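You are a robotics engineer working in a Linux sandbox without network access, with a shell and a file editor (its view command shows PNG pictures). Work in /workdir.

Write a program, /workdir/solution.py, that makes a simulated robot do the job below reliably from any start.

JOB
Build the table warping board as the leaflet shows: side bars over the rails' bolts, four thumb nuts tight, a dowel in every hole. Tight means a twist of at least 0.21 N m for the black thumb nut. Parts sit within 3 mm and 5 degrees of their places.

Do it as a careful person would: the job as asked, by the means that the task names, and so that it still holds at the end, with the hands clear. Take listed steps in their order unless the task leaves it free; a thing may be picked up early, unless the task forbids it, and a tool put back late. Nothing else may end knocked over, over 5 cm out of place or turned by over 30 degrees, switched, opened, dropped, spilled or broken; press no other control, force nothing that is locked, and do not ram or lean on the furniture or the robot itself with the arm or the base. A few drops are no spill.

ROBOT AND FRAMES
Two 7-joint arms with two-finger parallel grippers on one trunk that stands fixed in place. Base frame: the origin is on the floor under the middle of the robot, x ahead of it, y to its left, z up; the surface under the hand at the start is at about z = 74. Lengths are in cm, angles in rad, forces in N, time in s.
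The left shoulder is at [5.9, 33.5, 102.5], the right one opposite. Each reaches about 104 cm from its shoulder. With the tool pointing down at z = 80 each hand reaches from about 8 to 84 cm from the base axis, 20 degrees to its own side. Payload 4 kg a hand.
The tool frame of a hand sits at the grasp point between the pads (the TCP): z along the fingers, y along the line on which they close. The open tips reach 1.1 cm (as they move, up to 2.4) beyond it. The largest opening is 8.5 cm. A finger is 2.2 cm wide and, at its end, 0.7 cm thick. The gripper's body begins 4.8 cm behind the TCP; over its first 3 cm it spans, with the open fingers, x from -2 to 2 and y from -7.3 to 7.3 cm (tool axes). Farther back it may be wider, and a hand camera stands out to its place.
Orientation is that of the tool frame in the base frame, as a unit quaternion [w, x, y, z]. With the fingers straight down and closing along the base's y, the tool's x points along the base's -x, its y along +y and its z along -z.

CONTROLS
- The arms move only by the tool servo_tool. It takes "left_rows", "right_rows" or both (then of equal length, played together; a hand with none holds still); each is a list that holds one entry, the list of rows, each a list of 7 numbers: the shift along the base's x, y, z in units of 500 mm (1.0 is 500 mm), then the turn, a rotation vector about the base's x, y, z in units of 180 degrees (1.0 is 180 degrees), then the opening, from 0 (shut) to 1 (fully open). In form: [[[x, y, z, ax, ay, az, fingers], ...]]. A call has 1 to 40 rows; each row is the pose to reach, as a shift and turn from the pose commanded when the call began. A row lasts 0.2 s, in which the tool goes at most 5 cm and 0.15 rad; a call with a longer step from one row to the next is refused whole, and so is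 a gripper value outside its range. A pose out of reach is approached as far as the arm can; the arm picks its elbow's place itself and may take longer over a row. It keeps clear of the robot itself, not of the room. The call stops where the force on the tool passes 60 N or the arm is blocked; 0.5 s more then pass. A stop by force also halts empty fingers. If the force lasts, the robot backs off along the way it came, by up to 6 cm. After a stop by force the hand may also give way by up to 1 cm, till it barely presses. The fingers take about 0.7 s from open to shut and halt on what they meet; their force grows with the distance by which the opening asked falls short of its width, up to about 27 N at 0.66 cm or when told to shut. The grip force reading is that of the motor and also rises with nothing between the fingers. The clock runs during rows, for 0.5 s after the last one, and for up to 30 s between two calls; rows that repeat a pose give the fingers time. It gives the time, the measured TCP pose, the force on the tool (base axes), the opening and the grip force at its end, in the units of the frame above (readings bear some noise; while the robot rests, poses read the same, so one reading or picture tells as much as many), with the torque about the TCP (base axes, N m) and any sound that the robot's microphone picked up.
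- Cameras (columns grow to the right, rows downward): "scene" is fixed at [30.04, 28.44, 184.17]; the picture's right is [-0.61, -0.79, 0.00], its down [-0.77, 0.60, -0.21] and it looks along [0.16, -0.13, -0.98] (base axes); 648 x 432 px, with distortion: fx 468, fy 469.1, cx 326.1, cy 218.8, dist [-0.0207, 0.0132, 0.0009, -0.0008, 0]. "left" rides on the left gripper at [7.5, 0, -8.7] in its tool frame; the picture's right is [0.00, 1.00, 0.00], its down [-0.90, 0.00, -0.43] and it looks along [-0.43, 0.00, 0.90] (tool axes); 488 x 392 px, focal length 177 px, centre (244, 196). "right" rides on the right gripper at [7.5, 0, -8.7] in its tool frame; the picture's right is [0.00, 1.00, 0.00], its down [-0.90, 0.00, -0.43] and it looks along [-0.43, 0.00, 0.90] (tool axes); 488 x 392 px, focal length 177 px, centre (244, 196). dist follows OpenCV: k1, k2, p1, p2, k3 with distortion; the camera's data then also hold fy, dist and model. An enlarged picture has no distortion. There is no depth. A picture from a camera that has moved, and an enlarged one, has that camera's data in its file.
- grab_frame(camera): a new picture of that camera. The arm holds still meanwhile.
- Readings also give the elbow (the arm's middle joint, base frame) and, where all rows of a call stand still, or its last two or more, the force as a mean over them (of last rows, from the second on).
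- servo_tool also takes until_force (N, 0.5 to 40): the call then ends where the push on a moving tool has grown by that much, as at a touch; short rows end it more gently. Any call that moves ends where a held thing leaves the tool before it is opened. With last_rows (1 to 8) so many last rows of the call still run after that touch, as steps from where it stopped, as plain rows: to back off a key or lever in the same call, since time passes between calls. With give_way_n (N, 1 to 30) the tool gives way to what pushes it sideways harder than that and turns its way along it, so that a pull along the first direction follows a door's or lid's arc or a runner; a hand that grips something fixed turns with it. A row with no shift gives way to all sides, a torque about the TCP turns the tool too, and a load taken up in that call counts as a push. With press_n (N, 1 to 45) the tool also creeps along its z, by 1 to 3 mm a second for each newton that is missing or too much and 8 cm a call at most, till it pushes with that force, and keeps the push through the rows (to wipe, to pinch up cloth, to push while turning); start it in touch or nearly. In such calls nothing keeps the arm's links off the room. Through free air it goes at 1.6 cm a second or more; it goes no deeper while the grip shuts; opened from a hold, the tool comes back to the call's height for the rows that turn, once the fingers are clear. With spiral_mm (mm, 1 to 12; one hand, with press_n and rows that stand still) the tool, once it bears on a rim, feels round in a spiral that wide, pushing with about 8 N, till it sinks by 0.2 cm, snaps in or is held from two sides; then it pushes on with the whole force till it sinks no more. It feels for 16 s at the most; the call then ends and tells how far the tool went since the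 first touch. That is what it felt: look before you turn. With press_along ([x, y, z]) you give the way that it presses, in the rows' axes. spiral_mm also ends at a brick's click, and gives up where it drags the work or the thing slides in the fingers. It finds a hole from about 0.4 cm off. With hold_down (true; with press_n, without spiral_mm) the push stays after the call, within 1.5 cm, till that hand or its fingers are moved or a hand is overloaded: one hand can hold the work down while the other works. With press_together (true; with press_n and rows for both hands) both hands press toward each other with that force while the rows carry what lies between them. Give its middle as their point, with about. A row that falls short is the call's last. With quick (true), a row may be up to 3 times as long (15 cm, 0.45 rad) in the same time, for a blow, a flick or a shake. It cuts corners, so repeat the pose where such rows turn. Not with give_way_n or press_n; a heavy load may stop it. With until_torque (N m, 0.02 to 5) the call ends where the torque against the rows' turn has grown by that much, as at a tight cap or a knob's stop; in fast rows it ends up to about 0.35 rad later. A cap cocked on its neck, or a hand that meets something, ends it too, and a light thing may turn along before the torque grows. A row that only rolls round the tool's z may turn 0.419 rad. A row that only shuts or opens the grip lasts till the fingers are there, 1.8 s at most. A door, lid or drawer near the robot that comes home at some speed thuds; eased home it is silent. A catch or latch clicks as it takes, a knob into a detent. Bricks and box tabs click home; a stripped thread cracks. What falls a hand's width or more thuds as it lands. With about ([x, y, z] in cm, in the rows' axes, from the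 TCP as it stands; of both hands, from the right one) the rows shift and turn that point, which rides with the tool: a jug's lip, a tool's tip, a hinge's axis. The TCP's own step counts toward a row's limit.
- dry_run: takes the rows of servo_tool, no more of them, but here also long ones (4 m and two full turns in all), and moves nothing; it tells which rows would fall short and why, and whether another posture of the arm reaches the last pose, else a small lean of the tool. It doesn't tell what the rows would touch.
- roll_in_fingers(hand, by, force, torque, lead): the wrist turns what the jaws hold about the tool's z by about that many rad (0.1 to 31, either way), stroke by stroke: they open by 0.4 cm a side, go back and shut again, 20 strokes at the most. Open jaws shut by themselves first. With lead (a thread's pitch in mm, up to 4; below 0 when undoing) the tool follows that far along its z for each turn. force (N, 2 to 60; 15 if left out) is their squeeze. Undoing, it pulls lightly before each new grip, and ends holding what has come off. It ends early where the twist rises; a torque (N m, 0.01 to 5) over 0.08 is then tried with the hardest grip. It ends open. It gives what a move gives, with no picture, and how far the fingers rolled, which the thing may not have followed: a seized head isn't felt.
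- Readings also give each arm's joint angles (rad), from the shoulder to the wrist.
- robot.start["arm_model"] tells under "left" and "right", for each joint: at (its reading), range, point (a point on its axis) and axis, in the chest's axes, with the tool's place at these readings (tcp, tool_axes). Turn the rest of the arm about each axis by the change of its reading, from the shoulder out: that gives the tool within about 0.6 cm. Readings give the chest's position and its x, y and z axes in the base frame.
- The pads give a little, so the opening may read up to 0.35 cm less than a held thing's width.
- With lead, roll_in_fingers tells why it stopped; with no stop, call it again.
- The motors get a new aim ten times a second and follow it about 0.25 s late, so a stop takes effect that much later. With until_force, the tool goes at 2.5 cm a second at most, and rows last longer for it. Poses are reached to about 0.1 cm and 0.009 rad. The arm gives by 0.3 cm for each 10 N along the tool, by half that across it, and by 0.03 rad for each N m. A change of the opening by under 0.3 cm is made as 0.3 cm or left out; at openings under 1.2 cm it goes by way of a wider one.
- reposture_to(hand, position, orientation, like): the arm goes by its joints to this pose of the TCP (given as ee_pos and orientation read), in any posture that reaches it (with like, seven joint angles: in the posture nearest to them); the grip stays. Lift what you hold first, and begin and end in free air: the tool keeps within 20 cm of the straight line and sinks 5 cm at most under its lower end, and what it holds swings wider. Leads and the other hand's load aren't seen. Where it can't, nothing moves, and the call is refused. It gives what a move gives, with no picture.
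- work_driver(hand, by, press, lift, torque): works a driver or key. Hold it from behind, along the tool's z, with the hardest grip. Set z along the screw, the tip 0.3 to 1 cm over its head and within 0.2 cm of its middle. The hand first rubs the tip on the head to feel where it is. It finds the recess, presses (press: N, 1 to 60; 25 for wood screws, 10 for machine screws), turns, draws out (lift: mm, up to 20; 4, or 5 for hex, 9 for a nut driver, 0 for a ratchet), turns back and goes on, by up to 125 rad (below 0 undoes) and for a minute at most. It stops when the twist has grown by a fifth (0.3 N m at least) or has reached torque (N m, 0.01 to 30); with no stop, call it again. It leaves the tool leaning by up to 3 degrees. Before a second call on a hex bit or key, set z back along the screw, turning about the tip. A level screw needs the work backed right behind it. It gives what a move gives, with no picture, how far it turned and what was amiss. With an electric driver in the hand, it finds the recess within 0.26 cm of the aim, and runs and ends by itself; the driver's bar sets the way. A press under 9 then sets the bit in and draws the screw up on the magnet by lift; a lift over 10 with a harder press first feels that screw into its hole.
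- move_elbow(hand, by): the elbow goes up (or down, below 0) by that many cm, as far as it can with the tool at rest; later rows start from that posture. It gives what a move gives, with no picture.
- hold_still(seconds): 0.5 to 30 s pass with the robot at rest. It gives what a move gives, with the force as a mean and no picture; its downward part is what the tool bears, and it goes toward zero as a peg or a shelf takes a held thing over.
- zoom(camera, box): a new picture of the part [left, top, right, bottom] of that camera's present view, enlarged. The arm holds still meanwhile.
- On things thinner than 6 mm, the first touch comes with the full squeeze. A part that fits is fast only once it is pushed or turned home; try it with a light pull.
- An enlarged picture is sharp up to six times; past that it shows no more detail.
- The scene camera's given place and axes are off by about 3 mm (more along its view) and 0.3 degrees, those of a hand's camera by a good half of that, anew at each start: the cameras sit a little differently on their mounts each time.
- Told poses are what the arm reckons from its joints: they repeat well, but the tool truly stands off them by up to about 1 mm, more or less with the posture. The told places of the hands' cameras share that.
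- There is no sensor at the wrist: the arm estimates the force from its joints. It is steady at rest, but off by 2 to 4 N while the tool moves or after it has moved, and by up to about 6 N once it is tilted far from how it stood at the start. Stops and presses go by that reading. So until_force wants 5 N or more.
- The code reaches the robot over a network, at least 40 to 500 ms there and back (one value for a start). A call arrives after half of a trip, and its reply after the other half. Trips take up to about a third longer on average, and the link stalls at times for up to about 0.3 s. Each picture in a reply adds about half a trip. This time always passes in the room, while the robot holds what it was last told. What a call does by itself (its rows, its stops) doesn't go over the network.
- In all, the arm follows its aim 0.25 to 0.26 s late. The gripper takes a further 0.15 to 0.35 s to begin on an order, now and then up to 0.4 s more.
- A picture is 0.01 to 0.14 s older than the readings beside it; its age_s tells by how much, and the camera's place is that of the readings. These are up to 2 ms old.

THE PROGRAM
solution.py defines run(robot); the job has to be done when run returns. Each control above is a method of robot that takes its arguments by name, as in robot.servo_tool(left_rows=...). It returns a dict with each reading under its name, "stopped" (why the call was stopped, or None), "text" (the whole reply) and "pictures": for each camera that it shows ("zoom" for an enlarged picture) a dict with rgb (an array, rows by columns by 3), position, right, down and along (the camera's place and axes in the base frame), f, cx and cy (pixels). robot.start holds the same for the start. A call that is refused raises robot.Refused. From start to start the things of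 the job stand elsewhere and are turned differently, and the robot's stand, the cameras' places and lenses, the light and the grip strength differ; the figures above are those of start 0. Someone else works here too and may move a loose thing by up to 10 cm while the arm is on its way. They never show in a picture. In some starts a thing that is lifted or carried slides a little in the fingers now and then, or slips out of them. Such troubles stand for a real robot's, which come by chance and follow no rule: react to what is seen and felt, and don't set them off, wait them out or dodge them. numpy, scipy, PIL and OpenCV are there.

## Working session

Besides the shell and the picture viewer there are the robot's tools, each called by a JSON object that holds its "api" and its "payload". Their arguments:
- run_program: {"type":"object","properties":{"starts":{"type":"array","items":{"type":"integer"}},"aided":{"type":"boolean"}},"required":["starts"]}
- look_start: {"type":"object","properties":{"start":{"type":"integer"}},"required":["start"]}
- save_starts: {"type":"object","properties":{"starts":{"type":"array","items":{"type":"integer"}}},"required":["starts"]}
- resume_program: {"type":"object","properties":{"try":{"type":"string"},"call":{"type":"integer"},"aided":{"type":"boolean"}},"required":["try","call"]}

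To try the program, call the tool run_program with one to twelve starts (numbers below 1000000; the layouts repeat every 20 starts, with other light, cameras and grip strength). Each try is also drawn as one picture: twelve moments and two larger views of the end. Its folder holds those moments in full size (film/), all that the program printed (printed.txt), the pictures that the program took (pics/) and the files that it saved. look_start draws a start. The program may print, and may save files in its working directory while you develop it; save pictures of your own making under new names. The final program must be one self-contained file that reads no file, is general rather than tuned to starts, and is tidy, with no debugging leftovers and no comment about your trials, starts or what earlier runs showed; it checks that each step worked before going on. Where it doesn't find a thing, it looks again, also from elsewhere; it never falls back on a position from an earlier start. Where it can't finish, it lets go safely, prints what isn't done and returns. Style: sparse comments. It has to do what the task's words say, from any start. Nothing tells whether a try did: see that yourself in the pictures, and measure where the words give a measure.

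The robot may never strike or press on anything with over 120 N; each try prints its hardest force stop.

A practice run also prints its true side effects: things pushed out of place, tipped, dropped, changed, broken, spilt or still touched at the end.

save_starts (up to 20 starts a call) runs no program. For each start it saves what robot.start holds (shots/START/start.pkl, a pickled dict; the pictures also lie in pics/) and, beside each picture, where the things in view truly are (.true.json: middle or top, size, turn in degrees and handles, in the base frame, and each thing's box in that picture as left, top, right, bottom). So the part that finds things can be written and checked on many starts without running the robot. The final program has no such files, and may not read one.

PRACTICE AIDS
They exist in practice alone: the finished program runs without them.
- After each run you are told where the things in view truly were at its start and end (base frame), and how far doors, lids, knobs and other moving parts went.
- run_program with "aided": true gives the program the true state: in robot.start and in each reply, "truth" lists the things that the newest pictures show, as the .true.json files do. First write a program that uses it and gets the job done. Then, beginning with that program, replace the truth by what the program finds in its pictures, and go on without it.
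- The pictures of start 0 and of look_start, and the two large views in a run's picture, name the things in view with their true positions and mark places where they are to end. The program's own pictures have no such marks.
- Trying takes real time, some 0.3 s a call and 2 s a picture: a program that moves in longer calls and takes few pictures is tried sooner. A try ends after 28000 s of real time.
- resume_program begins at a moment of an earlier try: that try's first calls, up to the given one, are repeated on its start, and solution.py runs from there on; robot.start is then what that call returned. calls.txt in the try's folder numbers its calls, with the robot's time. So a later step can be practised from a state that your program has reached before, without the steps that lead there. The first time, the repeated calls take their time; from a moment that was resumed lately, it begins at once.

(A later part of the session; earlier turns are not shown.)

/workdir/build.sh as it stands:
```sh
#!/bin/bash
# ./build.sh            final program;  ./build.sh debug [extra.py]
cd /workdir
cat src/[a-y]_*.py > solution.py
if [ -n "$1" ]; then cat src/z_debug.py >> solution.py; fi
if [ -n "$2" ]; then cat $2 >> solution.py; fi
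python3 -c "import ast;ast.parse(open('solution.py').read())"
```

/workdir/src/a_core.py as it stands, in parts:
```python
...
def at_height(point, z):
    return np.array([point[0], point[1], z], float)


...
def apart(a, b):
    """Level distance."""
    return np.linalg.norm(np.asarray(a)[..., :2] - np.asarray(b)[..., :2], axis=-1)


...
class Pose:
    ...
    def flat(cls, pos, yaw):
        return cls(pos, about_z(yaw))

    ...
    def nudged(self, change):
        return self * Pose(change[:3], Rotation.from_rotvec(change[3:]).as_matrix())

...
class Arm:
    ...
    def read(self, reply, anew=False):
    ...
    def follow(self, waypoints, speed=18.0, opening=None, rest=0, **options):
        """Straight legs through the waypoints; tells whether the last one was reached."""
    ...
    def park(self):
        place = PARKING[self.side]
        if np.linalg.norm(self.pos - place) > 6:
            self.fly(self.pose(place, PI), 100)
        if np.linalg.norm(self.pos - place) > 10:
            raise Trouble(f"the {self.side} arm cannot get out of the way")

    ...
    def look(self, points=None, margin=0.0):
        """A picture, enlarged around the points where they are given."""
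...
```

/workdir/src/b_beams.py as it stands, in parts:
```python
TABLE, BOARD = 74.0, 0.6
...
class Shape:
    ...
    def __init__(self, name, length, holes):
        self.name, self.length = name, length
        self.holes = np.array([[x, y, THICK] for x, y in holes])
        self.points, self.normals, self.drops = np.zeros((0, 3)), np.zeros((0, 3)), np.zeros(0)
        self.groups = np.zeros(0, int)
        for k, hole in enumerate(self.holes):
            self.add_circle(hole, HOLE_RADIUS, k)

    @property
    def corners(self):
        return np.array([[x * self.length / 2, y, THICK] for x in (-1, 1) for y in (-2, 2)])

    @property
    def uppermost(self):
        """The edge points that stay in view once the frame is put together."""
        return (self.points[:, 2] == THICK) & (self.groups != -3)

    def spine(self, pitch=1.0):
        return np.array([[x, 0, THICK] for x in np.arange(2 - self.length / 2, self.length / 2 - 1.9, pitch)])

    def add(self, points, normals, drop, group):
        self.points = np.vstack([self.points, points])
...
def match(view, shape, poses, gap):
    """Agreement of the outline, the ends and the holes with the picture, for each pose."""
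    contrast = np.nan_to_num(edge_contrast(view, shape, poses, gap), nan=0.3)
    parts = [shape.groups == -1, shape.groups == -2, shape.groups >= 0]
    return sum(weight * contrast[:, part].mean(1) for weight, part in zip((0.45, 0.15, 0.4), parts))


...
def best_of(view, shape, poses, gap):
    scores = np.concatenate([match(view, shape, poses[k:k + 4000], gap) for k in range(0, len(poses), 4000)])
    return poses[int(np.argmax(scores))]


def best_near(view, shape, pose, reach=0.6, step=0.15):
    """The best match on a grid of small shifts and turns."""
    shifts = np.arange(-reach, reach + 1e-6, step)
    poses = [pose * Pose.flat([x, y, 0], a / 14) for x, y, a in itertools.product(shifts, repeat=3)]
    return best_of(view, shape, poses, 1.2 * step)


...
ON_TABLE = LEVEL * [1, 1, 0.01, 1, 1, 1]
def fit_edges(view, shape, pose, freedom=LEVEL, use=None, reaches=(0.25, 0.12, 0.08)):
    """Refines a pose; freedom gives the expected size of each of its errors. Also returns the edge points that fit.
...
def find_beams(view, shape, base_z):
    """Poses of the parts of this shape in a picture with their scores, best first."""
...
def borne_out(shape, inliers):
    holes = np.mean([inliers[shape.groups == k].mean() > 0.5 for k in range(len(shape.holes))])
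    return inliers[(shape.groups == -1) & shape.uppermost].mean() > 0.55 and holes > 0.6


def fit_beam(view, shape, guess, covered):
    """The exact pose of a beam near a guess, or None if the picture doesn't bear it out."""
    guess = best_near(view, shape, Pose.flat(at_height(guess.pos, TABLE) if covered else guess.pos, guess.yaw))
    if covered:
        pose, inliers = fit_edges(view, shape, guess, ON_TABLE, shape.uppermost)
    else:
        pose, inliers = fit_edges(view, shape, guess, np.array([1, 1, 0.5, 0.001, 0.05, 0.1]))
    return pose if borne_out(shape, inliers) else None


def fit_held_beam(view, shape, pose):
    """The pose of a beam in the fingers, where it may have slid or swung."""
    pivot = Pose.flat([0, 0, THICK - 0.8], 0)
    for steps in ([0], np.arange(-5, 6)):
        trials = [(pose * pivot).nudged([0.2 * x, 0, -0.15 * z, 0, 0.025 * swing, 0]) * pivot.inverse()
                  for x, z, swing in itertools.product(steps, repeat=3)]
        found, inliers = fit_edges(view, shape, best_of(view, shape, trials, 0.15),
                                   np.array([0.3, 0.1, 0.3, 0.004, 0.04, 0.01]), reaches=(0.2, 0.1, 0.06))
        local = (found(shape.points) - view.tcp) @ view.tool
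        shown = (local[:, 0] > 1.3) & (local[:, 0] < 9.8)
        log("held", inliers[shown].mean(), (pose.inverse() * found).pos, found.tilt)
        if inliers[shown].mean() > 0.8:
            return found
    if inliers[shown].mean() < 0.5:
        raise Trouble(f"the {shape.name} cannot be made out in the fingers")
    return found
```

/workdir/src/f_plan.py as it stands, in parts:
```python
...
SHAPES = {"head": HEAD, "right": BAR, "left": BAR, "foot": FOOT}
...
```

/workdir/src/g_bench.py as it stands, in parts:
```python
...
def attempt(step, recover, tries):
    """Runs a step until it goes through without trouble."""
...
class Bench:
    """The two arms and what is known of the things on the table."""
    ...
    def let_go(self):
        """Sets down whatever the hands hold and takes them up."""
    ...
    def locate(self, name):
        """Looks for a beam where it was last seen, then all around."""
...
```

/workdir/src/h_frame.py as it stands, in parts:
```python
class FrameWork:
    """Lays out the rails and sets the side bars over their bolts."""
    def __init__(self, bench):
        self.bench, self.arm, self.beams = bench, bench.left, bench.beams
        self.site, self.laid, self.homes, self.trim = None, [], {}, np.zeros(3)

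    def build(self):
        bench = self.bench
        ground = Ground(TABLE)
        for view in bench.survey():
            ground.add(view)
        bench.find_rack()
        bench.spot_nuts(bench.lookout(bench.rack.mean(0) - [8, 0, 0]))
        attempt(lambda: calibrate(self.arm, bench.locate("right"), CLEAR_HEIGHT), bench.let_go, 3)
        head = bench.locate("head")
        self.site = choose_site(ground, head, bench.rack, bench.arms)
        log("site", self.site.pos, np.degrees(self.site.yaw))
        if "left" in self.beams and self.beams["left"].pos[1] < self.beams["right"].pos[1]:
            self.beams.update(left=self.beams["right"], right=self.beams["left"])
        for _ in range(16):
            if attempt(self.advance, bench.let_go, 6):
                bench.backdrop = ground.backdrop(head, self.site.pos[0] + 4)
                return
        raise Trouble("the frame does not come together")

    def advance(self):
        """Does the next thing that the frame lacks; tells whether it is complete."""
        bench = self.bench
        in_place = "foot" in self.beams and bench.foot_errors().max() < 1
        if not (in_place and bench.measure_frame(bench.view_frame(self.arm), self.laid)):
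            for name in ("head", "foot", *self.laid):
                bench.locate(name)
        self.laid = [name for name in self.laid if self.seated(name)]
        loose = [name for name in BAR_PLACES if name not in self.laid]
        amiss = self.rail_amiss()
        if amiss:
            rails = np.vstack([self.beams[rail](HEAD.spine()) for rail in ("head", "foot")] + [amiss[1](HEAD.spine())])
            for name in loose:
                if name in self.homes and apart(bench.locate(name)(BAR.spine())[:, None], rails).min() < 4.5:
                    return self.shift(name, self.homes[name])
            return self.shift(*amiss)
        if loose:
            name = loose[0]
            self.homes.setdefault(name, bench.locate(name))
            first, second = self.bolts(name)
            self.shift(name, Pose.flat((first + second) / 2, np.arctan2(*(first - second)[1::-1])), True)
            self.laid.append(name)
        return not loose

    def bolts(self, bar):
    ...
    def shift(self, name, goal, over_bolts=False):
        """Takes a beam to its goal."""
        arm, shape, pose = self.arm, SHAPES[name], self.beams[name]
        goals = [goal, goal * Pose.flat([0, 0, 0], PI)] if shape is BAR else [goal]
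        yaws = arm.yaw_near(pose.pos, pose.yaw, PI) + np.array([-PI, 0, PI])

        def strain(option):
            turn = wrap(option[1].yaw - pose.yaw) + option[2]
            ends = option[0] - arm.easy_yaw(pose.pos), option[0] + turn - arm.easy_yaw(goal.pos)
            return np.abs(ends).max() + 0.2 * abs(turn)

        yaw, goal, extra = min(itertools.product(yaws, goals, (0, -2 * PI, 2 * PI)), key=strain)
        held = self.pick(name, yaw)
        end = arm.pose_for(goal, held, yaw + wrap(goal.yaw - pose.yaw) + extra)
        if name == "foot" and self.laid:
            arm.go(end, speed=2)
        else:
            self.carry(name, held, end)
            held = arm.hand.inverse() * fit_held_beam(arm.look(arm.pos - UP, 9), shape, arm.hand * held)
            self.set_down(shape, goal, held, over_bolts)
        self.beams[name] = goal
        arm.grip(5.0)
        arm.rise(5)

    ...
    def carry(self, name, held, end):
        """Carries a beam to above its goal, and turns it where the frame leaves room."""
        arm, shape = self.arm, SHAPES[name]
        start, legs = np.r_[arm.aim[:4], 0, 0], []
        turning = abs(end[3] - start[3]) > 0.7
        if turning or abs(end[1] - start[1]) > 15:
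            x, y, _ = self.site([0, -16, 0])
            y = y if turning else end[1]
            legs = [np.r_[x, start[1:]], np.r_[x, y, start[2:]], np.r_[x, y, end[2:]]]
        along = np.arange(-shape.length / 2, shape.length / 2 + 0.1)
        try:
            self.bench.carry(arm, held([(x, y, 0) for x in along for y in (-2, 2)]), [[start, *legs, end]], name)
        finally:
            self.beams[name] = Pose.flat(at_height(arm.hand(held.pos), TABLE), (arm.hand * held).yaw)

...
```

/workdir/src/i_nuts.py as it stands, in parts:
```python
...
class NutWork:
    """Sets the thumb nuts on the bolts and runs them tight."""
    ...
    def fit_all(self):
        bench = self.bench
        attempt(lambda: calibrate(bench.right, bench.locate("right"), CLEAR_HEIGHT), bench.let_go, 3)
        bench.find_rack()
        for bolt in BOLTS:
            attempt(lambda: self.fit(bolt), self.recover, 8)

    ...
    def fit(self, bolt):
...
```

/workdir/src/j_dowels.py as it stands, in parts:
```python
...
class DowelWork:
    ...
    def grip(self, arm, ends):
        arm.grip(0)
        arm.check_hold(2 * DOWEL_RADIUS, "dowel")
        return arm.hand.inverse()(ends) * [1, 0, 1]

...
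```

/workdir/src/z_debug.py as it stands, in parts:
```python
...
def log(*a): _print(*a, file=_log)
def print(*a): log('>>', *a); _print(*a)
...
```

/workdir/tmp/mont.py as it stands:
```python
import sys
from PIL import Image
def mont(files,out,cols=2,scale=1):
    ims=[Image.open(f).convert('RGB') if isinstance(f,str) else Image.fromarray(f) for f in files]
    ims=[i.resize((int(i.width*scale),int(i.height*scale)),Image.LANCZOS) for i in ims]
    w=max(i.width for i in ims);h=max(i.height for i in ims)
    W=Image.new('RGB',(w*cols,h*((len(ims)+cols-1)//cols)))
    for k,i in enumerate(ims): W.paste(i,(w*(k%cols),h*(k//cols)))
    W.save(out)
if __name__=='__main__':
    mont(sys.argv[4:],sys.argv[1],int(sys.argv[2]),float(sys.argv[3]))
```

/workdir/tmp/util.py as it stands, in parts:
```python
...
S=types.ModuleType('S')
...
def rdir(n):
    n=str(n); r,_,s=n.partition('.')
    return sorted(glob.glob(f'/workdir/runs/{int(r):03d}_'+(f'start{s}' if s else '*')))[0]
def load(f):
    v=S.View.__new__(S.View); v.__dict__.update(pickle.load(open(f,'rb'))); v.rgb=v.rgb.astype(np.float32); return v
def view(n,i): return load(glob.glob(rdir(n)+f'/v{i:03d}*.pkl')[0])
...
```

View /workdir/runs/033_start3/film.png

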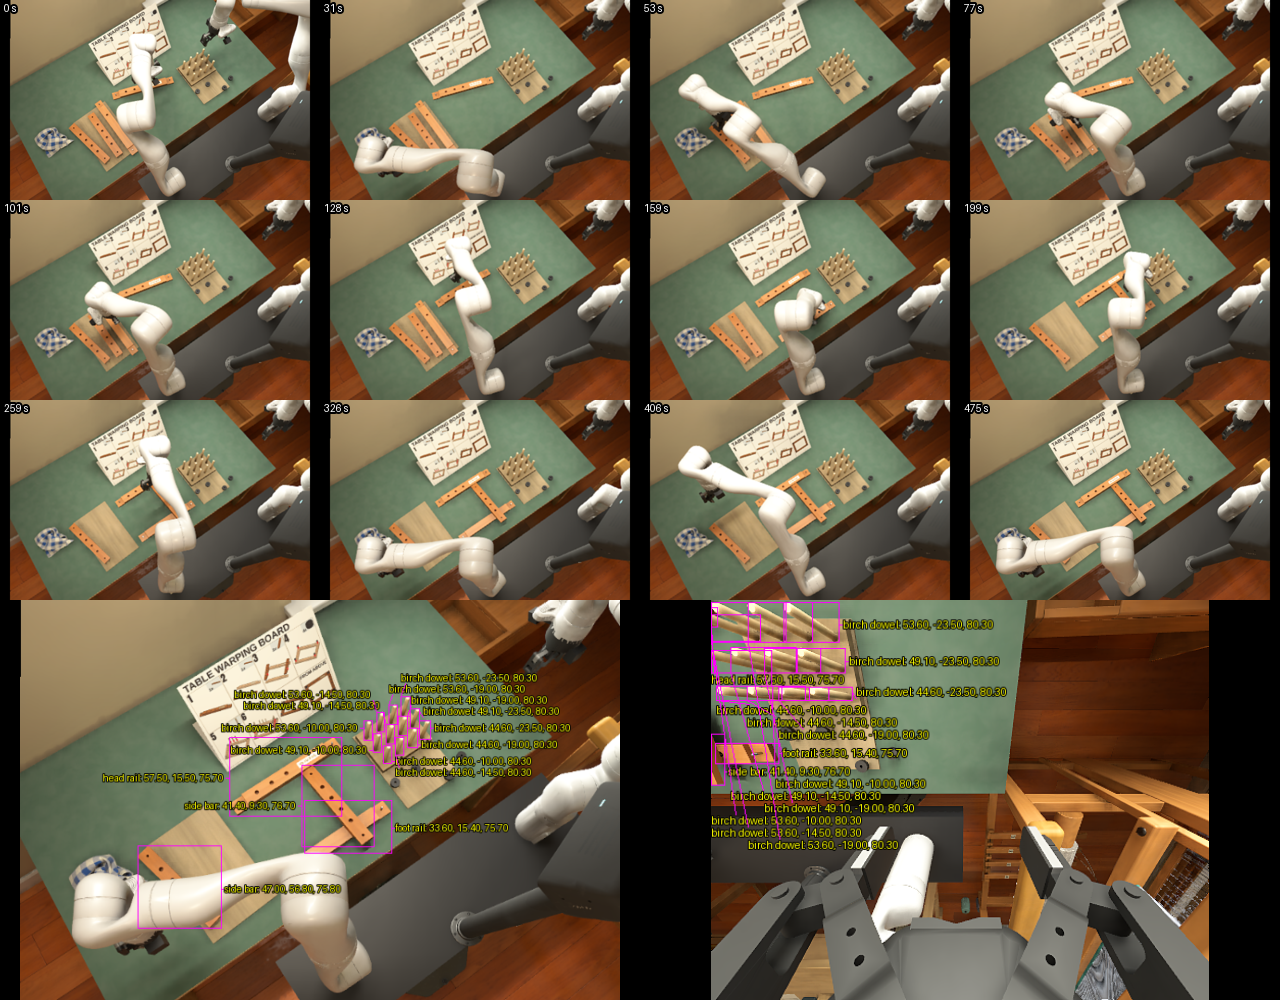

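```bash
cd /workdir; sed -i 's#f=$(ls -d /workdir/runs/$1\*| head -1)/log.txt#f=/workdir/runs/$1/log.txt#' lg; for s in 1 2 3 5 6 9 10 19; do echo "== $s"; ./ev 033_start$s; done; grep -v '^  \[' runs/033_start3/log.txt | grep -v '^carry\|^settled' | tail -n 100 | head -n 50 | cut -c1-170; cat tmp/util.py tmp/mm.py
```

```text
== 1
>> frame done;
== 2
DROP foot 29 37;!the load is not in the fingers;>> frame done;
== 3
DROP head 1 5;!the load is not in the fingers;DROP right 23 32;!the load is not in the fingers;frame False [57.51, 15.47, 73.98] -89.89 ('foot', [-0.03, -23.;3 !the side bar is nowhere to be seen;unwound [-0.    0.06  0.02  1.56 -0.01  1.52  0.02];2 !the side bar is nowhere to be seen;>> Not done the side bar is nowhere to be seen;
== 5
DROP head 1 3;!the load is not in the fingers;DROP head 1 3;!the load is not in the fingers;DROP foot 10 38;!the load is not in the fingers;DROP foot 7 29;!the load is not in the fingers;DROP left 7 21;!the load is not in the fingers;spiral -0.045236117850492974;>> frame done;
== 6
DROP foot 1 41;!the load is not in the fingers;DROP right 4 34;!the load is not in the fingers;DROP right 17 34;!the load is not in the fingers;DROP right 17 20;!the load is not in the fingers;DROP right 13 34;!the load is not in the fingers;>> frame done;
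== 9
DROP head 2 6;!the load is not in the fingers;DROP foot 20 39;!the load is not in the fingers;DROP foot 9 21;!the load is not in the fingers;DROP foot 3 7;!the load is not in the fingers;DROP foot 1 5;!the load is not in the fingers;spiral -0.08782542724443942;>> frame done;
== 10
DROP foot 3 40;!the load is not in the fingers;DROP right 11 34;!the load is not in the fingers;DROP left 16 22;!the load is not in the fingers;>> frame done;
== 19
DROP head 21 48;!the load is not in the fingers;>> frame done;
  view 30 call 96
frame True [57.51, 15.47, 73.98] -89.89 ('foot', [-0.03, -23.98], -0.09)
  view 31 call 98
located right [46.271, 47.592, 74.613] -176.97 0.0
  view 32 call 100
shows 1.0
FORCED DROP right 23 32
TROUBLE the load is not in the fingers
  view 33 call 110
frame False [57.51, 15.47, 73.98] -89.89 ('foot', [-0.03, -23.98], -0.09)
  view 34 call 112
located head [57.56, 15.492, 74.026] -89.82 0.001
  view 35 call 114
  view 36 call 116
  view 37 call 118
located foot [42.535, 9.457, 74.81] 179.71 0.033
  view 38 call 120
  view 39 call 122
  view 40 call 124
  view 41 call 126
  view 42 call 129
  view 43 call 131
  view 44 call 133
  view 45 call 136
  view 46 call 138
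  view 47 call 140
  view 48 call 143
  view 49 call 146
TROUBLE the side bar is nowhere to be seen
  view 50 call 149
located head [57.573, 15.483, 74.032] -89.84 0.001
  view 51 call 151
located foot [42.781, 9.246, 75.639] -178.58 0.126
  view 52 call 153
  view 53 call 155
  view 54 call 157
  view 55 call 159
  view 56 call 162
  view 57 call 164
  view 58 call 166
  view 59 call 169
  view 60 call 171
  view 61 call 173
  view 62 call 176
  view 63 call 179
TROUBLE the side bar is nowhere to be seen
  view 64 call 182
located head [57.54, 15.464, 74.027] -89.82 0.001
  view 65 call 184
located foot [42.767, 9.258, 75.622] -178.58 0.129
import pickle,glob,sys,numpy as np,cv2
sys.path.insert(0,'/workdir/tmp')
from mont import mont
import importlib.util,types
S=types.ModuleType('S')
exec(''.join(open(f).read() for f in sorted(glob.glob('/workdir/src/[a-y]_*.py'))),S.__dict__)
S.log=print
np.set_printoptions(suppress=True,precision=3,linewidth=180)
def rdir(n):
    n=str(n); r,_,s=n.partition('.')
    return sorted(glob.glob(f'/workdir/runs/{int(r):03d}_'+(f'start{s}' if s else '*')))[0]
def load(f):
    v=S.View.__new__(S.View); v.__dict__.update(pickle.load(open(f,'rb'))); v.rgb=v.rgb.astype(np.float32); return v
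def view(n,i): return load(glob.glob(rdir(n)+f'/v{i:03d}*.pkl')[0])
def views(n,ids=None):
    fs=sorted(glob.glob(rdir(n)+'/v[0-9]*.pkl'))
    return [load(f) for i,f in enumerate(fs) if ids is None or i in ids]
def u8(x): return np.clip(np.nan_to_num(x),0,255).astype(np.uint8)
if __name__=='__main__':
    n=sys.argv[1]; ids=[int(a) for a in sys.argv[3:]]
    ims=[]
    for i in ids:
        im=u8(view(n,i).rgb); cv2.putText(im,str(i),(5,15),0,0.5,(255,255,0)); ims.append(im)
    mont(ims,'/workdir/tmp/m.png',int(sys.argv[2]))
import sys
from util import *
ims=[]
cols=int(sys.argv[1]); sc=float(sys.argv[2])
for a in sys.argv[3:]:
    r,i=a.split(':')
    for k in i.split(','):
        im=u8(view(r,int(k)).rgb); im=cv2.resize(im,None,fx=sc,fy=sc,interpolation=cv2.INTER_AREA); cv2.putText(im,f'{r}:{k}',(5,15),0,0.5,(255,255,0)); ims.append(im)
mont(ims,'/workdir/tmp/m.png',cols)
```

```bash
cd /workdir/tmp; cat > bs.py <<'E'
import re,sys
from util import *
S.log=lambda *a:None
def cases(runs):
    for d in runs:
        last=None
        for l in open(d+'/log.txt'):
            m=re.match(r'  view (\d+)',l)
            if m: last=int(m[1])
            m=re.match(r'located (\w+) \[(.*)\] (\S+) (\S+)',l)
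            if m: yield d,last,m[1],np.array(eval(m[2])),float(m[3]),float(m[4])
if __name__=='__main__':
  for d,i,name,pos,yaw,tilt in cases(sorted(glob.glob('/workdir/runs/033_*'))+sorted(glob.glob('/workdir/runs/032_*'))):
    v=load(f'{d}/v{i:03d}.pkl'); sh=S.SHAPES[name]
    g=S.Pose.flat(pos,np.radians(yaw))
    p,inl=S.fit_edges(v,sh,g,np.array([1,1,0.5,0.001,0.05,0.1]))
    P=sh.points; lap=(P[:,2]==S.LAP)&(sh.groups==-1)
    f=lambda m: round(inl[m].mean(),2) if m.any() else '-'
    print(d[-11:],i,name,round(pos[2],2),tilt,'top',f((sh.groups==-1)&sh.uppermost),'holes',f(sh.groups>=0),'ends',f((sh.groups==-2)&(P[:,0]>0)),f((sh.groups==-2)&(P[:,0]<0)),'lap/bolt',f((lap|(sh.groups==-3))&(P[:,0]>0)),f((lap|(sh.groups==-3))&(P[:,0]<0)))
E
python3 bs.py | awk '{print}' | column -t | cut -c1-120 | sort -k3,3 -s | head -150
```

```text
bash: column: command not found
Exception ignored on flushing sys.stdout:
BrokenPipeError: [Errno 32] Broken pipe
```

```bash
cd /workdir/tmp; python3 bs.py > bs.txt; wc -l bs.txt; sort -k3,3 -s bs.txt | sed 's/_start/./; s/top//; s/holes//; s/lap.bolt/|/; s/ends/|/' | awk '{m=1; for(i=6;i<=NF;i++) if($i!="|" && $i<m) m=$i; if(m<0.7) print}' | cut -c1-90
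```

```text
139 bs.txt
/033.1 20 foot 74.52 0.002  1.0  1.0 | 1.0 1.0 | 0.5 0.5
/033.1 24 foot 74.53 0.002  1.0  1.0 | 1.0 1.0 | 0.5 0.5
033.10 20 foot 74.57 0.001  1.0  1.0 | 1.0 1.0 | 0.5 0.5
033.10 25 foot 74.54 0.0  1.0  1.0 | 1.0 1.0 | 0.5 0.5
033.19 23 foot 74.64 0.001  1.0  1.0 | 1.0 1.0 | 0.5 0.5
033.19 26 foot 74.66 0.001  1.0  1.0 | 1.0 1.0 | 0.5 0.5
033.19 30 foot 74.61 0.001  1.0  1.0 | 1.0 1.0 | 0.5 0.5
/033.2 23 foot 74.6 0.001  1.0  1.0 | 1.0 1.0 | 0.5 0.5
/033.2 27 foot 74.59 0.001  1.0  1.0 | 1.0 1.0 | 0.5 0.5
/033.2 30 foot 73.97 0.001  1.0  1.0 | 1.0 0.92 | 0.5 0.5
/033.3 20 foot 74.61 0.0  1.0  1.0 | 1.0 1.0 | 0.5 0.5
/033.3 23 foot 74.62 0.0  1.0  1.0 | 1.0 1.0 | 0.5 0.5
/033.3 27 foot 74.62 0.0  1.0  1.0 | 1.0 1.0 | 0.5 0.5
/033.3 37 foot 74.81 0.033  0.95  1.0 | 1.0 1.0 | 0.0 0.0
/033.3 51 foot 75.64 0.126  0.93  1.0 | 0.0 1.0 | 0.0 0.0
/033.3 65 foot 75.62 0.129  0.96  1.0 | 1.0 0.15 | 0.0 0.0
/033.3 79 foot 75.65 0.131  0.96  1.0 | 1.0 1.0 | 0.0 0.0
/033.3 93 foot 75.63 0.13  0.95  1.0 | 1.0 0.69 | 0.0 0.0
/033.5 23 foot 74.64 0.003  1.0  1.0 | 1.0 1.0 | 0.5 0.5
/033.5 28 foot 74.62 0.003  1.0  1.0 | 1.0 1.0 | 0.5 0.5
/033.5 31 foot 74.61 0.004  1.0  1.0 | 1.0 1.0 | 0.5 0.5
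/033.5 35 foot 74.61 0.004  1.0  1.0 | 1.0 1.0 | 0.5 0.5
/033.5 40 foot 75.3 0.077  0.99  1.0 | 1.0 0.85 | 0.43 0.5
/033.5 45 foot 75.34 0.071  1.0  1.0 | 1.0 0.85 | 0.5 0.5
/033.6 20 foot 74.63 0.001  1.0  1.0 | 1.0 1.0 | 0.5 0.5
/033.6 24 foot 74.65 0.0  1.0  1.0 | 1.0 1.0 | 0.5 0.5
/033.6 29 foot 74.63 0.001  1.0  1.0 | 1.0 1.0 | 0.5 0.5
/033.9 20 foot 74.64 0.003  1.0  1.0 | 1.0 1.0 | 0.5 0.5
/033.9 25 foot 74.67 0.003  1.0  1.0 | 1.0 1.0 | 0.5 0.5
/033.9 29 foot 74.63 0.003  1.0  1.0 | 1.0 1.0 | 0.5 0.5
/033.9 34 foot 76.27 0.032  0.8  1.0 | 0.0 0.15 | 0.29 0.14
/033.9 37 foot 74.01 0.003  1.0  1.0 | 1.0 1.0 | 0.5 0.5
/033.9 42 foot 74.01 0.003  1.0  1.0 | 1.0 1.0 | 0.5 0.5
/033.9 48 foot 74.08 0.004  1.0  1.0 | 1.0 1.0 | 0.5 0.5
/032.0 20 foot 74.6 0.001  1.0  1.0 | 1.0 1.0 | 0.5 0.5
032.17 20 foot 74.54 0.0  1.0  1.0 | 1.0 1.0 | 0.5 0.5
/032.4 20 foot 74.43 0.003  1.0  1.0 | 1.0 1.0 | 0.5 0.5
/032.4 24 foot 74.5 0.003  1.0  1.0 | 1.0 1.0 | 0.5 0.5
/032.7 20 foot 74.61 0.001  1.0  1.0 | 1.0 1.0 | 0.5 0.5
/032.7 24 foot 74.65 0.001  1.0  1.0 | 1.0 1.0 | 0.5 0.5
/033.1 18 head 73.96 0.001  1.0  1.0 | 1.0 1.0 | 0.5 0.5
/033.1 19 head 73.94 0.001  1.0  1.0 | 1.0 1.0 | 0.5 0.5
/033.1 23 head 73.98 0.001  1.0  1.0 | 1.0 1.0 | 0.5 0.5
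033.10 18 head 73.99 0.001  1.0  1.0 | 1.0 1.0 | 0.5 0.5
033.10 19 head 73.98 0.0  1.0  1.0 | 1.0 1.0 | 0.5 0.5
033.10 22 head 74.03 0.0  1.0  1.0 | 1.0 1.0 | 0.5 0.5
033.19 21 head 74.09 0.0  1.0  1.0 | 1.0 1.0 | 0.5 0.5
033.19 22 head 74.05 0.0  1.0  1.0 | 1.0 1.0 | 0.5 0.5
033.19 25 head 74.08 0.002  1.0  1.0 | 1.0 1.0 | 0.5 0.5
033.19 29 head 74.12 0.001  1.0  1.0 | 1.0 1.0 | 0.5 0.5
/033.2 21 head 73.99 0.001  1.0  1.0 | 1.0 1.0 | 0.5 0.5
/033.2 22 head 74.01 0.001  1.0  1.0 | 1.0 1.0 | 0.5 0.5
/033.2 26 head 74.01 0.001  1.0  1.0 | 1.0 1.0 | 0.5 0.5
/033.2 29 head 74.03 0.001  1.0  1.0 | 1.0 1.0 | 0.5 0.5
/033.3 18 head 74.03 0.001  1.0  1.0 | 1.0 1.0 | 0.5 0.5
/033.3 19 head 74.03 0.001  1.0  1.0 | 1.0 1.0 | 0.5 0.5
/033.3 22 head 74.03 0.001  1.0  1.0 | 1.0 1.0 | 0.5 0.5
/033.3 26 head 74.04 0.001  1.0  1.0 | 1.0 1.0 | 0.5 0.5
/033.3 34 head 74.03 0.001  1.0  1.0 | 1.0 1.0 | 0.5 0.5
/033.3 50 head 74.03 0.001  0.99  1.0 | 1.0 1.0 | 0.5 0.5
/033.3 64 head 74.03 0.001  1.0  1.0 | 1.0 1.0 | 0.5 0.5
/033.3 78 head 74.01 0.0  1.0  1.0 | 1.0 1.0 | 0.5 0.5
/033.3 92 head 74.01 0.0  1.0  1.0 | 1.0 1.0 | 0.5 0.5
/033.5 21 head 74.03 0.004  1.0  1.0 | 1.0 1.0 | 0.5 0.5
/033.5 22 head 74.04 0.002  1.0  1.0 | 1.0 1.0 | 0.5 0.5
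/033.5 27 head 74.03 0.003  1.0  1.0 | 1.0 1.0 | 0.5 0.5
/033.5 30 head 74.03 0.002  1.0  1.0 | 1.0 1.0 | 0.5 0.5
/033.5 34 head 74.03 0.002  1.0  1.0 | 1.0 1.0 | 0.5 0.5
/033.5 37 head 74.03 0.003  0.95  0.99 | 1.0 1.0 | 0.5 0.36
/033.5 42 head 74.03 0.002  0.96  0.69 | 1.0 1.0 | 0.5 0.5
/033.6 18 head 74.05 0.002  1.0  1.0 | 1.0 1.0 | 0.5 0.5
/033.6 19 head 74.06 0.002  1.0  1.0 | 1.0 1.0 | 0.5 0.5
/033.6 23 head 74.07 0.003  1.0  1.0 | 1.0 1.0 | 0.5 0.5
/033.6 26 head 74.04 0.003  1.0  1.0 | 1.0 1.0 | 0.5 0.5
/033.9 18 head 74.1 0.004  1.0  1.0 | 1.0 1.0 | 0.5 0.5
/033.9 19 head 74.05 0.003  1.0  1.0 | 1.0 1.0 | 0.5 0.5
/033.9 24 head 74.1 0.004  1.0  1.0 | 1.0 1.0 | 0.5 0.5
/033.9 28 head 74.07 0.003  1.0  1.0 | 1.0 1.0 | 0.5 0.5
/033.9 31 head 74.06 0.003  0.91  1.0 | 1.0 1.0 | 0.5 0.5
/033.9 36 head 74.09 0.003  1.0  1.0 | 1.0 1.0 | 0.5 0.5
/033.9 39 head 74.09 0.003  1.0  1.0 | 1.0 1.0 | 0.5 0.5
/033.9 44 head 74.07 0.003  1.0  1.0 | 1.0 1.0 | 0.5 0.5
/032.0 18 head 74.01 0.001  1.0  1.0 | 1.0 1.0 | 0.5 0.5
/032.0 19 head 74.04 0.001  1.0  1.0 | 1.0 1.0 | 0.5 0.5
032.17 18 head 73.9 0.0  1.0  1.0 | 1.0 1.0 | 0.5 0.5
032.17 19 head 73.96 0.001  1.0  1.0 | 1.0 1.0 | 0.5 0.5
/032.4 18 head 73.89 0.005  1.0  1.0 | 1.0 1.0 | 0.5 0.5
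/032.4 19 head 73.88 0.005  1.0  1.0 | 1.0 1.0 | 0.5 0.5
/032.4 23 head 73.92 0.004  1.0  1.0 | 1.0 1.0 | 0.5 0.5
/032.7 18 head 74.05 0.0  1.0  1.0 | 1.0 1.0 | 0.5 0.5
/032.7 19 head 74.05 0.001  1.0  1.0 | 1.0 1.0 | 0.5 0.5
/032.7 23 head 74.04 0.001  1.0  1.0 | 1.0 1.0 | 0.5 0.5
033.10 43 left 73.95 0.0  1.0  1.0 | 0.69 1.0 | 1.0 1.0
/033.6 58 right 77.01 0.055  0.68  1.0 | 0.92 1.0 | 1.0 1.0
/033.6 63 right 76.06 0.063  0.71  1.0 | 0.31 1.0 | 1.0 1.0
/032.0 32 right 74.09 0.003  0.93  1.0 | 1.0 1.0 | 0.79 0.57
032.17 37 right 73.94 0.003  0.96  1.0 | 1.0 1.0 | 0.64 0.64
/032.4 42 right 73.86 0.003  0.86  1.0 | 1.0 1.0 | 0.79 0.43
/032.7 36 right 74.03 0.0  0.87  1.0 | 1.0 1.0 | 0.79 0.57
```

```bash
cd /workdir/tmp; cat > b2.py <<'E'
from util import *
S.log=lambda *a:None
import time
for i in (36,38,39,40,41):
    v=view('33.3',i); t=time.time()
    print(i,v.tcp,v.f,[(round(float(s),2),p.pos,round(np.degrees(p.yaw))) for s,p in S.find_beams(v,S.BAR,74.3)[:3]],round(time.time()-t,1))
print([ (t['name'],t.get('middle'),t.get('turn')) for t in view('33.3',38).truth if 'bar' in str(t)][:2] if isinstance(view('33.3',38).truth,list) else view('33.3',38).truth)
E
python3 b2.py; python3 mm.py 3 0.8 33.3:33,35,36,37,38,39 33.6:58,63 33.9:34
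```

```text
36 [ 32.06  15.05 108.  ] 177.3 [(0.78, array([41.59 ,  9.076, 74.457]), -177), (0.75, array([47.098, 56.936, 74.532]), 13), (0.69, array([46.064,  9.332, 74.354]), 3)] 0.9
38 [41.49  6.7  92.4 ] 367.6 [(0.79, array([41.558,  9.461, 75.069]), 178), (0.71, array([45.995,  9.476, 74.714]), 178), (0.59, array([37.259, 10.037, 74.456]), -3)] 0.6
39 [ 43.97  15.06 108.05] 177.3 [(0.9, array([47.067, 56.977, 74.533]), -167), (0.76, array([41.554,  9.287, 75.487]), -177), (0.69, array([51.347, 58.141, 74.394]), -167)] 0.9
40 [ 31.96  14.99 108.02] 177.3 [(0.78, array([41.588,  9.071, 74.41 ]), -177), (0.75, array([47.092, 56.942, 74.522]), 13), (0.69, array([46.066,  9.317, 74.263]), 3)] 1.0
41 [ 58.05  15.02 108.  ] 177.3 [(0.94, array([46.99 , 57.074, 74.546]), -167), (0.68, array([46.155,  9.627, 75.544]), -177), (0.66, array([51.205, 58.235, 74.405]), 13)] 1.1
[('side bar', None, None), ('side bar', None, None)]
```

View /workdir/tmp/m.png

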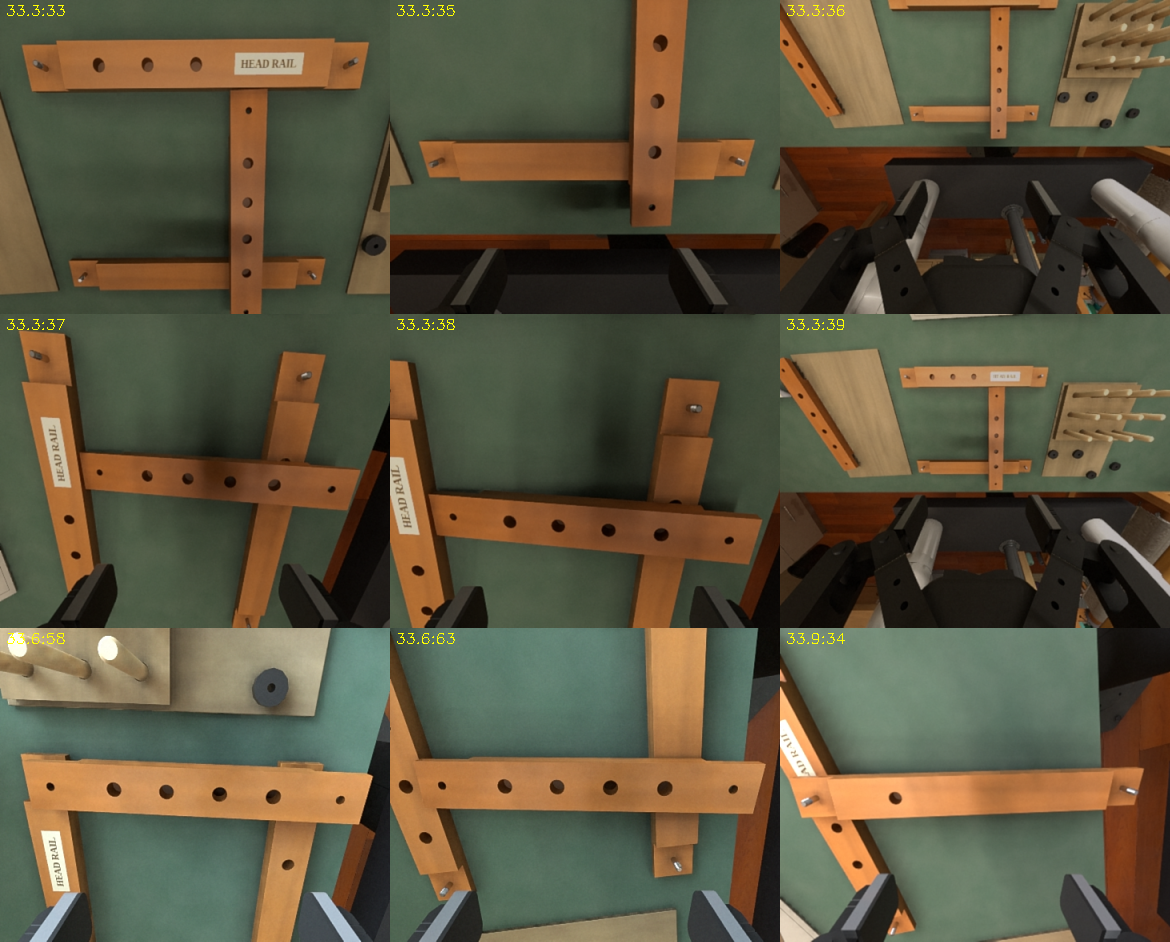

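```bash
cd /workdir; python3 - <<'E'
p='src/b_beams.py'; s=open(p).read()
old=s[s.index("def fit_beam("):s.index("def fit_held_beam")]
new='''def best_leaning(view, shape, pose):
    """The best match among poses that may also be raised and tilted."""
    rng = np.random.default_rng(0)
    for share, gap in ((1.0, 0.7), (0.6, 0.5), (0.3, 0.3), (0.12, 0.2)):
        changes = share * rng.normal(size=(3000, 6)) * [2.5, 1.2, 1.5, 0.1, 0.07, 0.07]
        pose = best_of(view, shape, [pose] + [pose.nudged(change) for change in changes], gap)
    return pose


def fit_beam(view, shape, guess, covered):
    """The exact pose of a beam near a guess, or None if the picture doesn't bear it out."""
    guess = best_near(view, shape, Pose.flat(at_height(guess.pos, TABLE) if covered else guess.pos, guess.yaw))
    if covered:
        pose, inliers = fit_edges(view, shape, guess, ON_TABLE, shape.uppermost)
        return pose if borne_out(shape, inliers) else None
    fits = [fit_edges(view, shape, guess, np.array([1, 1, 0.5, 0.001, 0.05, 0.1]))]
    if fits[0][1][shape.uppermost].mean() < 0.85:
        fits.append(fit_edges(view, shape, best_leaning(view, shape, guess), np.array([1, 1, 0.5, 0.05, 0.05, 0.1])))
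    pose, inliers = max(fits, key=lambda fit: fit[1].mean() - 0.2 * fit[0].tilt)
    return pose if borne_out(shape, inliers) and inliers[shape.telling].mean() > 0.15 else None


'''
s=s.replace(old,new)
s=s.replace('''    def spine(self''','''    @property
    def telling(self):
        """The laps of a rail or the bolt holes of a bar."""
        return ~self.uppermost & (self.groups != -2)

    def spine(self''')
open(p,'w').write(s)
E
cd tmp; cat > b3.py <<'E'
from util import *
from bs import cases
S.log=lambda *a:None
import time
print([t for t in view('33.3',38).truth if 'bar' in t['name']][0])
rng=np.random.default_rng(1)
def truth(v,sh,near):
    c=[t for t in v.truth if t['name']==sh.name]
    t=min(c,key=lambda t:S.apart(t['middle_cm'],near)); return np.array(t['middle_cm']),t
for r,i,name,near,yaw in (('33.3',38,'right',(41.4,9.3),180),('33.3',37,'right',(41.4,9.3),180),('33.3',37,'foot',(42.5,9.4),180),('33.6',58,'right',None,0),('33.6',63,'right',None,0),('33.9',34,'foot',None,0),('33.5',40,'foot',None,0),('33.5',45,'foot',None,0)):
    v=view(r,i); sh=S.SHAPES[name]
    if near is None:
        _,_,_,near,yaw,_=[c for c in cases([rdir(r)]) if c[1]==i][0]
    print(r,i,name,[ {k:t[k] for k in t if k not in('name','box','handles')} for t in v.truth if t['name']==sh.name][:1])
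    for k in range(5):
        g=S.Pose.flat(np.r_[np.array(near[:2]),74.3],np.radians(yaw)).nudged(rng.normal(size=6)*[1.5,0.8,0,0,0,0.04]); t=time.time()
        p=S.fit_beam(v,sh,g,False)
        print('   ',p and (p([0,0,1.2 if sh is S.BAR else 1.7]),round(np.degrees(p.yaw),1),p.axes[2,:2]),round(time.time()-t,1))
E
python3 b3.py
```

```text
{'name': 'side bar', 'centre': [41.4, 9.3, 76.7], 'size': [4.0, 28.0, 2.4], 'yaw': -88.0, 'tilt': 9, 'foot_top_z': [73.4, 80.0]}
33.3 38 right [{'centre': [41.4, 9.3, 76.7], 'size': [4.0, 28.0, 2.4], 'yaw': -88.0, 'tilt': 9, 'foot_top_z': [73.4, 80.0]}]
    (array([41.47 ,  9.278, 76.73 ]), np.float64(-178.3), array([0.152, 0.002])) 0.7
    (array([41.476,  9.32 , 76.633]), np.float64(-178.4), array([ 0.146, -0.001])) 0.1
    (array([41.471,  9.307, 76.679]), np.float64(-178.4), array([ 0.149, -0.004])) 0.1
    (array([41.478,  9.325, 76.627]), np.float64(-178.4), array([ 0.146, -0.002])) 0.1
    (array([41.47 ,  9.277, 76.73 ]), np.float64(-178.3), array([0.152, 0.003])) 0.6
33.3 37 right [{'centre': [41.4, 9.3, 76.7], 'size': [4.0, 28.0, 2.4], 'yaw': -88.0, 'tilt': 9, 'foot_top_z': [73.4, 80.0]}]
    (array([41.453,  9.305, 76.71 ]), np.float64(-178.3), array([0.151, 0.   ])) 0.6
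    (array([41.458,  9.344, 76.603]), np.float64(-178.4), array([ 0.142, -0.006])) 0.0
    (array([41.453,  9.31 , 76.702]), np.float64(-178.3), array([ 0.15 , -0.002])) 0.0
    (array([41.452,  9.313, 76.62 ]), np.float64(-178.2), array([ 0.145, -0.001])) 0.1
    (array([41.442,  9.326, 76.65 ]), np.float64(-178.3), array([ 0.148, -0.003])) 0.0
33.3 37 foot [{'centre': [33.6, 15.4, 75.7], 'size': [36.0, 4.0, 3.4], 'yaw': -90.0, 'tilt': 0, 'foot_top_z': [74.0, 77.4]}]
    None 0.4
    None 0.5
    None 0.5
    None 0.5
    None 0.1
33.6 58 right [{'centre': [40.0, -7.0, 78.1], 'size': [4.0, 28.0, 2.4], 'yaw': -90.0, 'tilt': 3, 'foot_top_z': [76.2, 80.0]}]
    (array([40.02 , -6.968, 78.208]), np.float64(0.2), array([-0.055, -0.008])) 0.7
    (array([40.02 , -6.968, 78.208]), np.float64(0.2), array([-0.055, -0.008])) 0.6
    (array([40.02 , -6.966, 78.207]), np.float64(0.2), array([-0.055, -0.006])) 0.6
    (array([40.02 , -6.966, 78.208]), np.float64(0.2), array([-0.055, -0.007])) 0.6
    (array([40.02 , -6.967, 78.208]), np.float64(0.2), array([-0.055, -0.007])) 0.7
33.6 63 right [{'centre': [38.1, 15.6, 77.2], 'size': [4.0, 28.0, 2.4], 'yaw': -97.0, 'tilt': 3, 'foot_top_z': [75.2, 79.3]}]
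    (array([38.096, 15.563, 77.26 ]), np.float64(-7.0), array([-0.063, -0.005])) 0.6
    (array([38.096, 15.562, 77.26 ]), np.float64(-7.0), array([-0.063, -0.006])) 0.6
    (array([38.095, 15.561, 77.26 ]), np.float64(-7.0), array([-0.063, -0.007])) 0.7
    (array([38.096, 15.563, 77.259]), np.float64(-7.0), array([-0.063, -0.005])) 0.7
    (array([38.095, 15.561, 77.26 ]), np.float64(-7.0), array([-0.063, -0.007])) 0.7
33.9 34 foot [{'centre': [41.9, 14.0, 76.9], 'size': [36.0, 4.0, 3.4], 'yaw': -14.0, 'tilt': 5, 'foot_top_z': [73.7, 80.1]}]
    (array([41.938, 14.058, 76.919]), np.float64(-14.2), array([0.078, 0.021])) 0.6
    (array([41.938, 14.058, 76.919]), np.float64(-14.2), array([0.078, 0.02 ])) 0.5
    (array([41.938, 14.058, 76.919]), np.float64(-14.2), array([0.078, 0.02 ])) 0.5
    (array([41.938, 14.058, 76.919]), np.float64(-14.2), array([0.078, 0.021])) 0.6
    (array([41.938, 14.058, 76.919]), np.float64(-14.2), array([0.078, 0.02 ])) 0.6
33.5 40 foot [{'centre': [37.7, 35.8, 77.0], 'size': [36.0, 4.0, 3.4], 'yaw': -7.0, 'tilt': 4, 'foot_top_z': [74.0, 80.0]}]
    (array([37.657, 35.807, 77.   ]), np.float64(-7.0), array([ 0.077, -0.001])) 0.1
    (array([37.655, 35.806, 77.005]), np.float64(-7.0), array([ 0.077, -0.003])) 0.5
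    (array([37.654, 35.806, 77.005]), np.float64(-7.0), array([ 0.077, -0.005])) 0.4
    (array([37.657, 35.807, 77.   ]), np.float64(-7.0), array([ 0.077, -0.001])) 0.0
    (array([37.627, 35.772, 76.835]), np.float64(-7.1), array([ 0.071, -0.001])) 0.0
33.5 45 foot [{'centre': [37.4, 23.3, 77.0], 'size': [36.0, 4.0, 3.4], 'yaw': -6.0, 'tilt': 4, 'foot_top_z': [74.0, 80.1]}]
    (array([37.438, 23.253, 76.967]), np.float64(-5.9), array([ 0.066, -0.   ])) 0.0
    (array([37.414, 23.24 , 77.022]), np.float64(-6.0), array([0.07 , 0.001])) 0.0
    (array([37.408, 23.24 , 77.037]), np.float64(-6.0), array([0.071, 0.001])) 0.0
    (array([37.408, 23.239, 77.035]), np.float64(-6.0), array([ 0.071, -0.004])) 0.5
    (array([37.409, 23.24 , 77.035]), np.float64(-6.0), array([ 0.071, -0.   ])) 0.0
```

```bash
cd /workdir; python3 - <<'E'
p='src/h_frame.py'; s=open(p).read()
s=s.replace('''        self.site, self.laid, self.homes, self.trim = None, [], {}, np.zeros(3)
''','''        self.site, self.unfinished = None, None
        self.laid, self.homes, self.trim = [], {}, np.zeros(3)
''')
s=s.replace('''        bench = self.bench
        in_place = "foot"''','''        bench = self.bench
        if self.unfinished:
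            bench.locate(self.unfinished[0])
            self.shift(*self.unfinished)
        in_place = "foot"''')
s=s.replace('''True)
            self.laid.append(name)
''','''True)
''')
s=s.replace('''        """Takes a beam to its goal."""
        arm, shape, pose = self.arm, SHAPES[name], self.beams[name]
''','''        """Takes a beam to its goal."""
        arm, shape, pose = self.arm, SHAPES[name], self.beams[name]
        self.unfinished = name, goal, over_bolts
''')
s=s.replace('''        self.beams[name] = goal
        arm.grip(5.0)''','''        self.beams[name], self.unfinished = goal, None
        if over_bolts:
            self.laid.append(name)
        arm.grip(5.0)''')
s=s.replace('''        start, legs = np.r_[arm.aim[:4], 0, 0], []
        turning = abs(end[3] - start[3]) > 0.7
        if turning or abs(end[1] - start[1]) > 15:
            x, y, _ = self.site([0, -16, 0])
            y = y if turning else end[1]
            legs = [np.r_[x, start[1:]], np.r_[x, y, start[2:]], np.r_[x, y, end[2:]]]
''','''        start, legs = np.r_[arm.aim[:4], 0, 0], []
        turning = abs(end[3] - start[3]) > 0.7
        if turning or abs(end[1] - start[1]) > 15:
            x, y = (self.site([0, -16, 0]) if turning else end)[:2]
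            legs = [np.r_[x, start[1:]], np.r_[x, y, start[2:]], np.r_[x, y, end[2:]]]
''')
s=s.replace("attempt(self.advance, bench.let_go, 6)","attempt(self.advance, bench.let_go, 8)")
open(p,'w').write(s)
E
cat > tmp/t14.py <<'E'

# forced beam and nut drops, frame and nuts only (nuts are not tightened fully)
_rng = np.random.default_rng()
_carry = Bench.carry
_count = [0, 0]
def _drop_carry(self, arm, load, routes, skip=None):
    kind = 0 if skip else 1
    if _rng.random() > (0.5, 0.55)[kind] or _count[kind] > (3, 5)[kind]:
        return _carry(self, arm, load, routes, skip)
    f = arm.follow
    done = [False]
    def g(poses, **k):
        if len(poses) < 3 or done[0]: return f(poses, **k)
        done[0] = True; _count[kind] += 1
        n = _rng.integers(1, len(poses) - 1)
        log('FORCED DROP', skip or 'nut', n, len(poses))
        f(poses[:n], **k); f(poses[n:n + 4], opening=(5.0, 3.6)[kind], **k)
        arm.follow([arm.aim + [0, 0, 3, 0, 0, 0]]); arm.grip(0)
        return False
    arm.follow = g
    try: _carry(self, arm, load, routes, skip)
    finally: del arm.follow
Bench.carry = _drop_carry
def run(robot):
    bench = Bench(robot)
    try:
        FrameWork(bench).build()
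        NutWork(bench).fit_all()
        print("nuts done")
    except Trouble as t:
        print("Not done", t)
    bench.let_go(); bench.left.park(); bench.left.look()
E
./build.sh d tmp/t14.py
```

```text
(no output)
```

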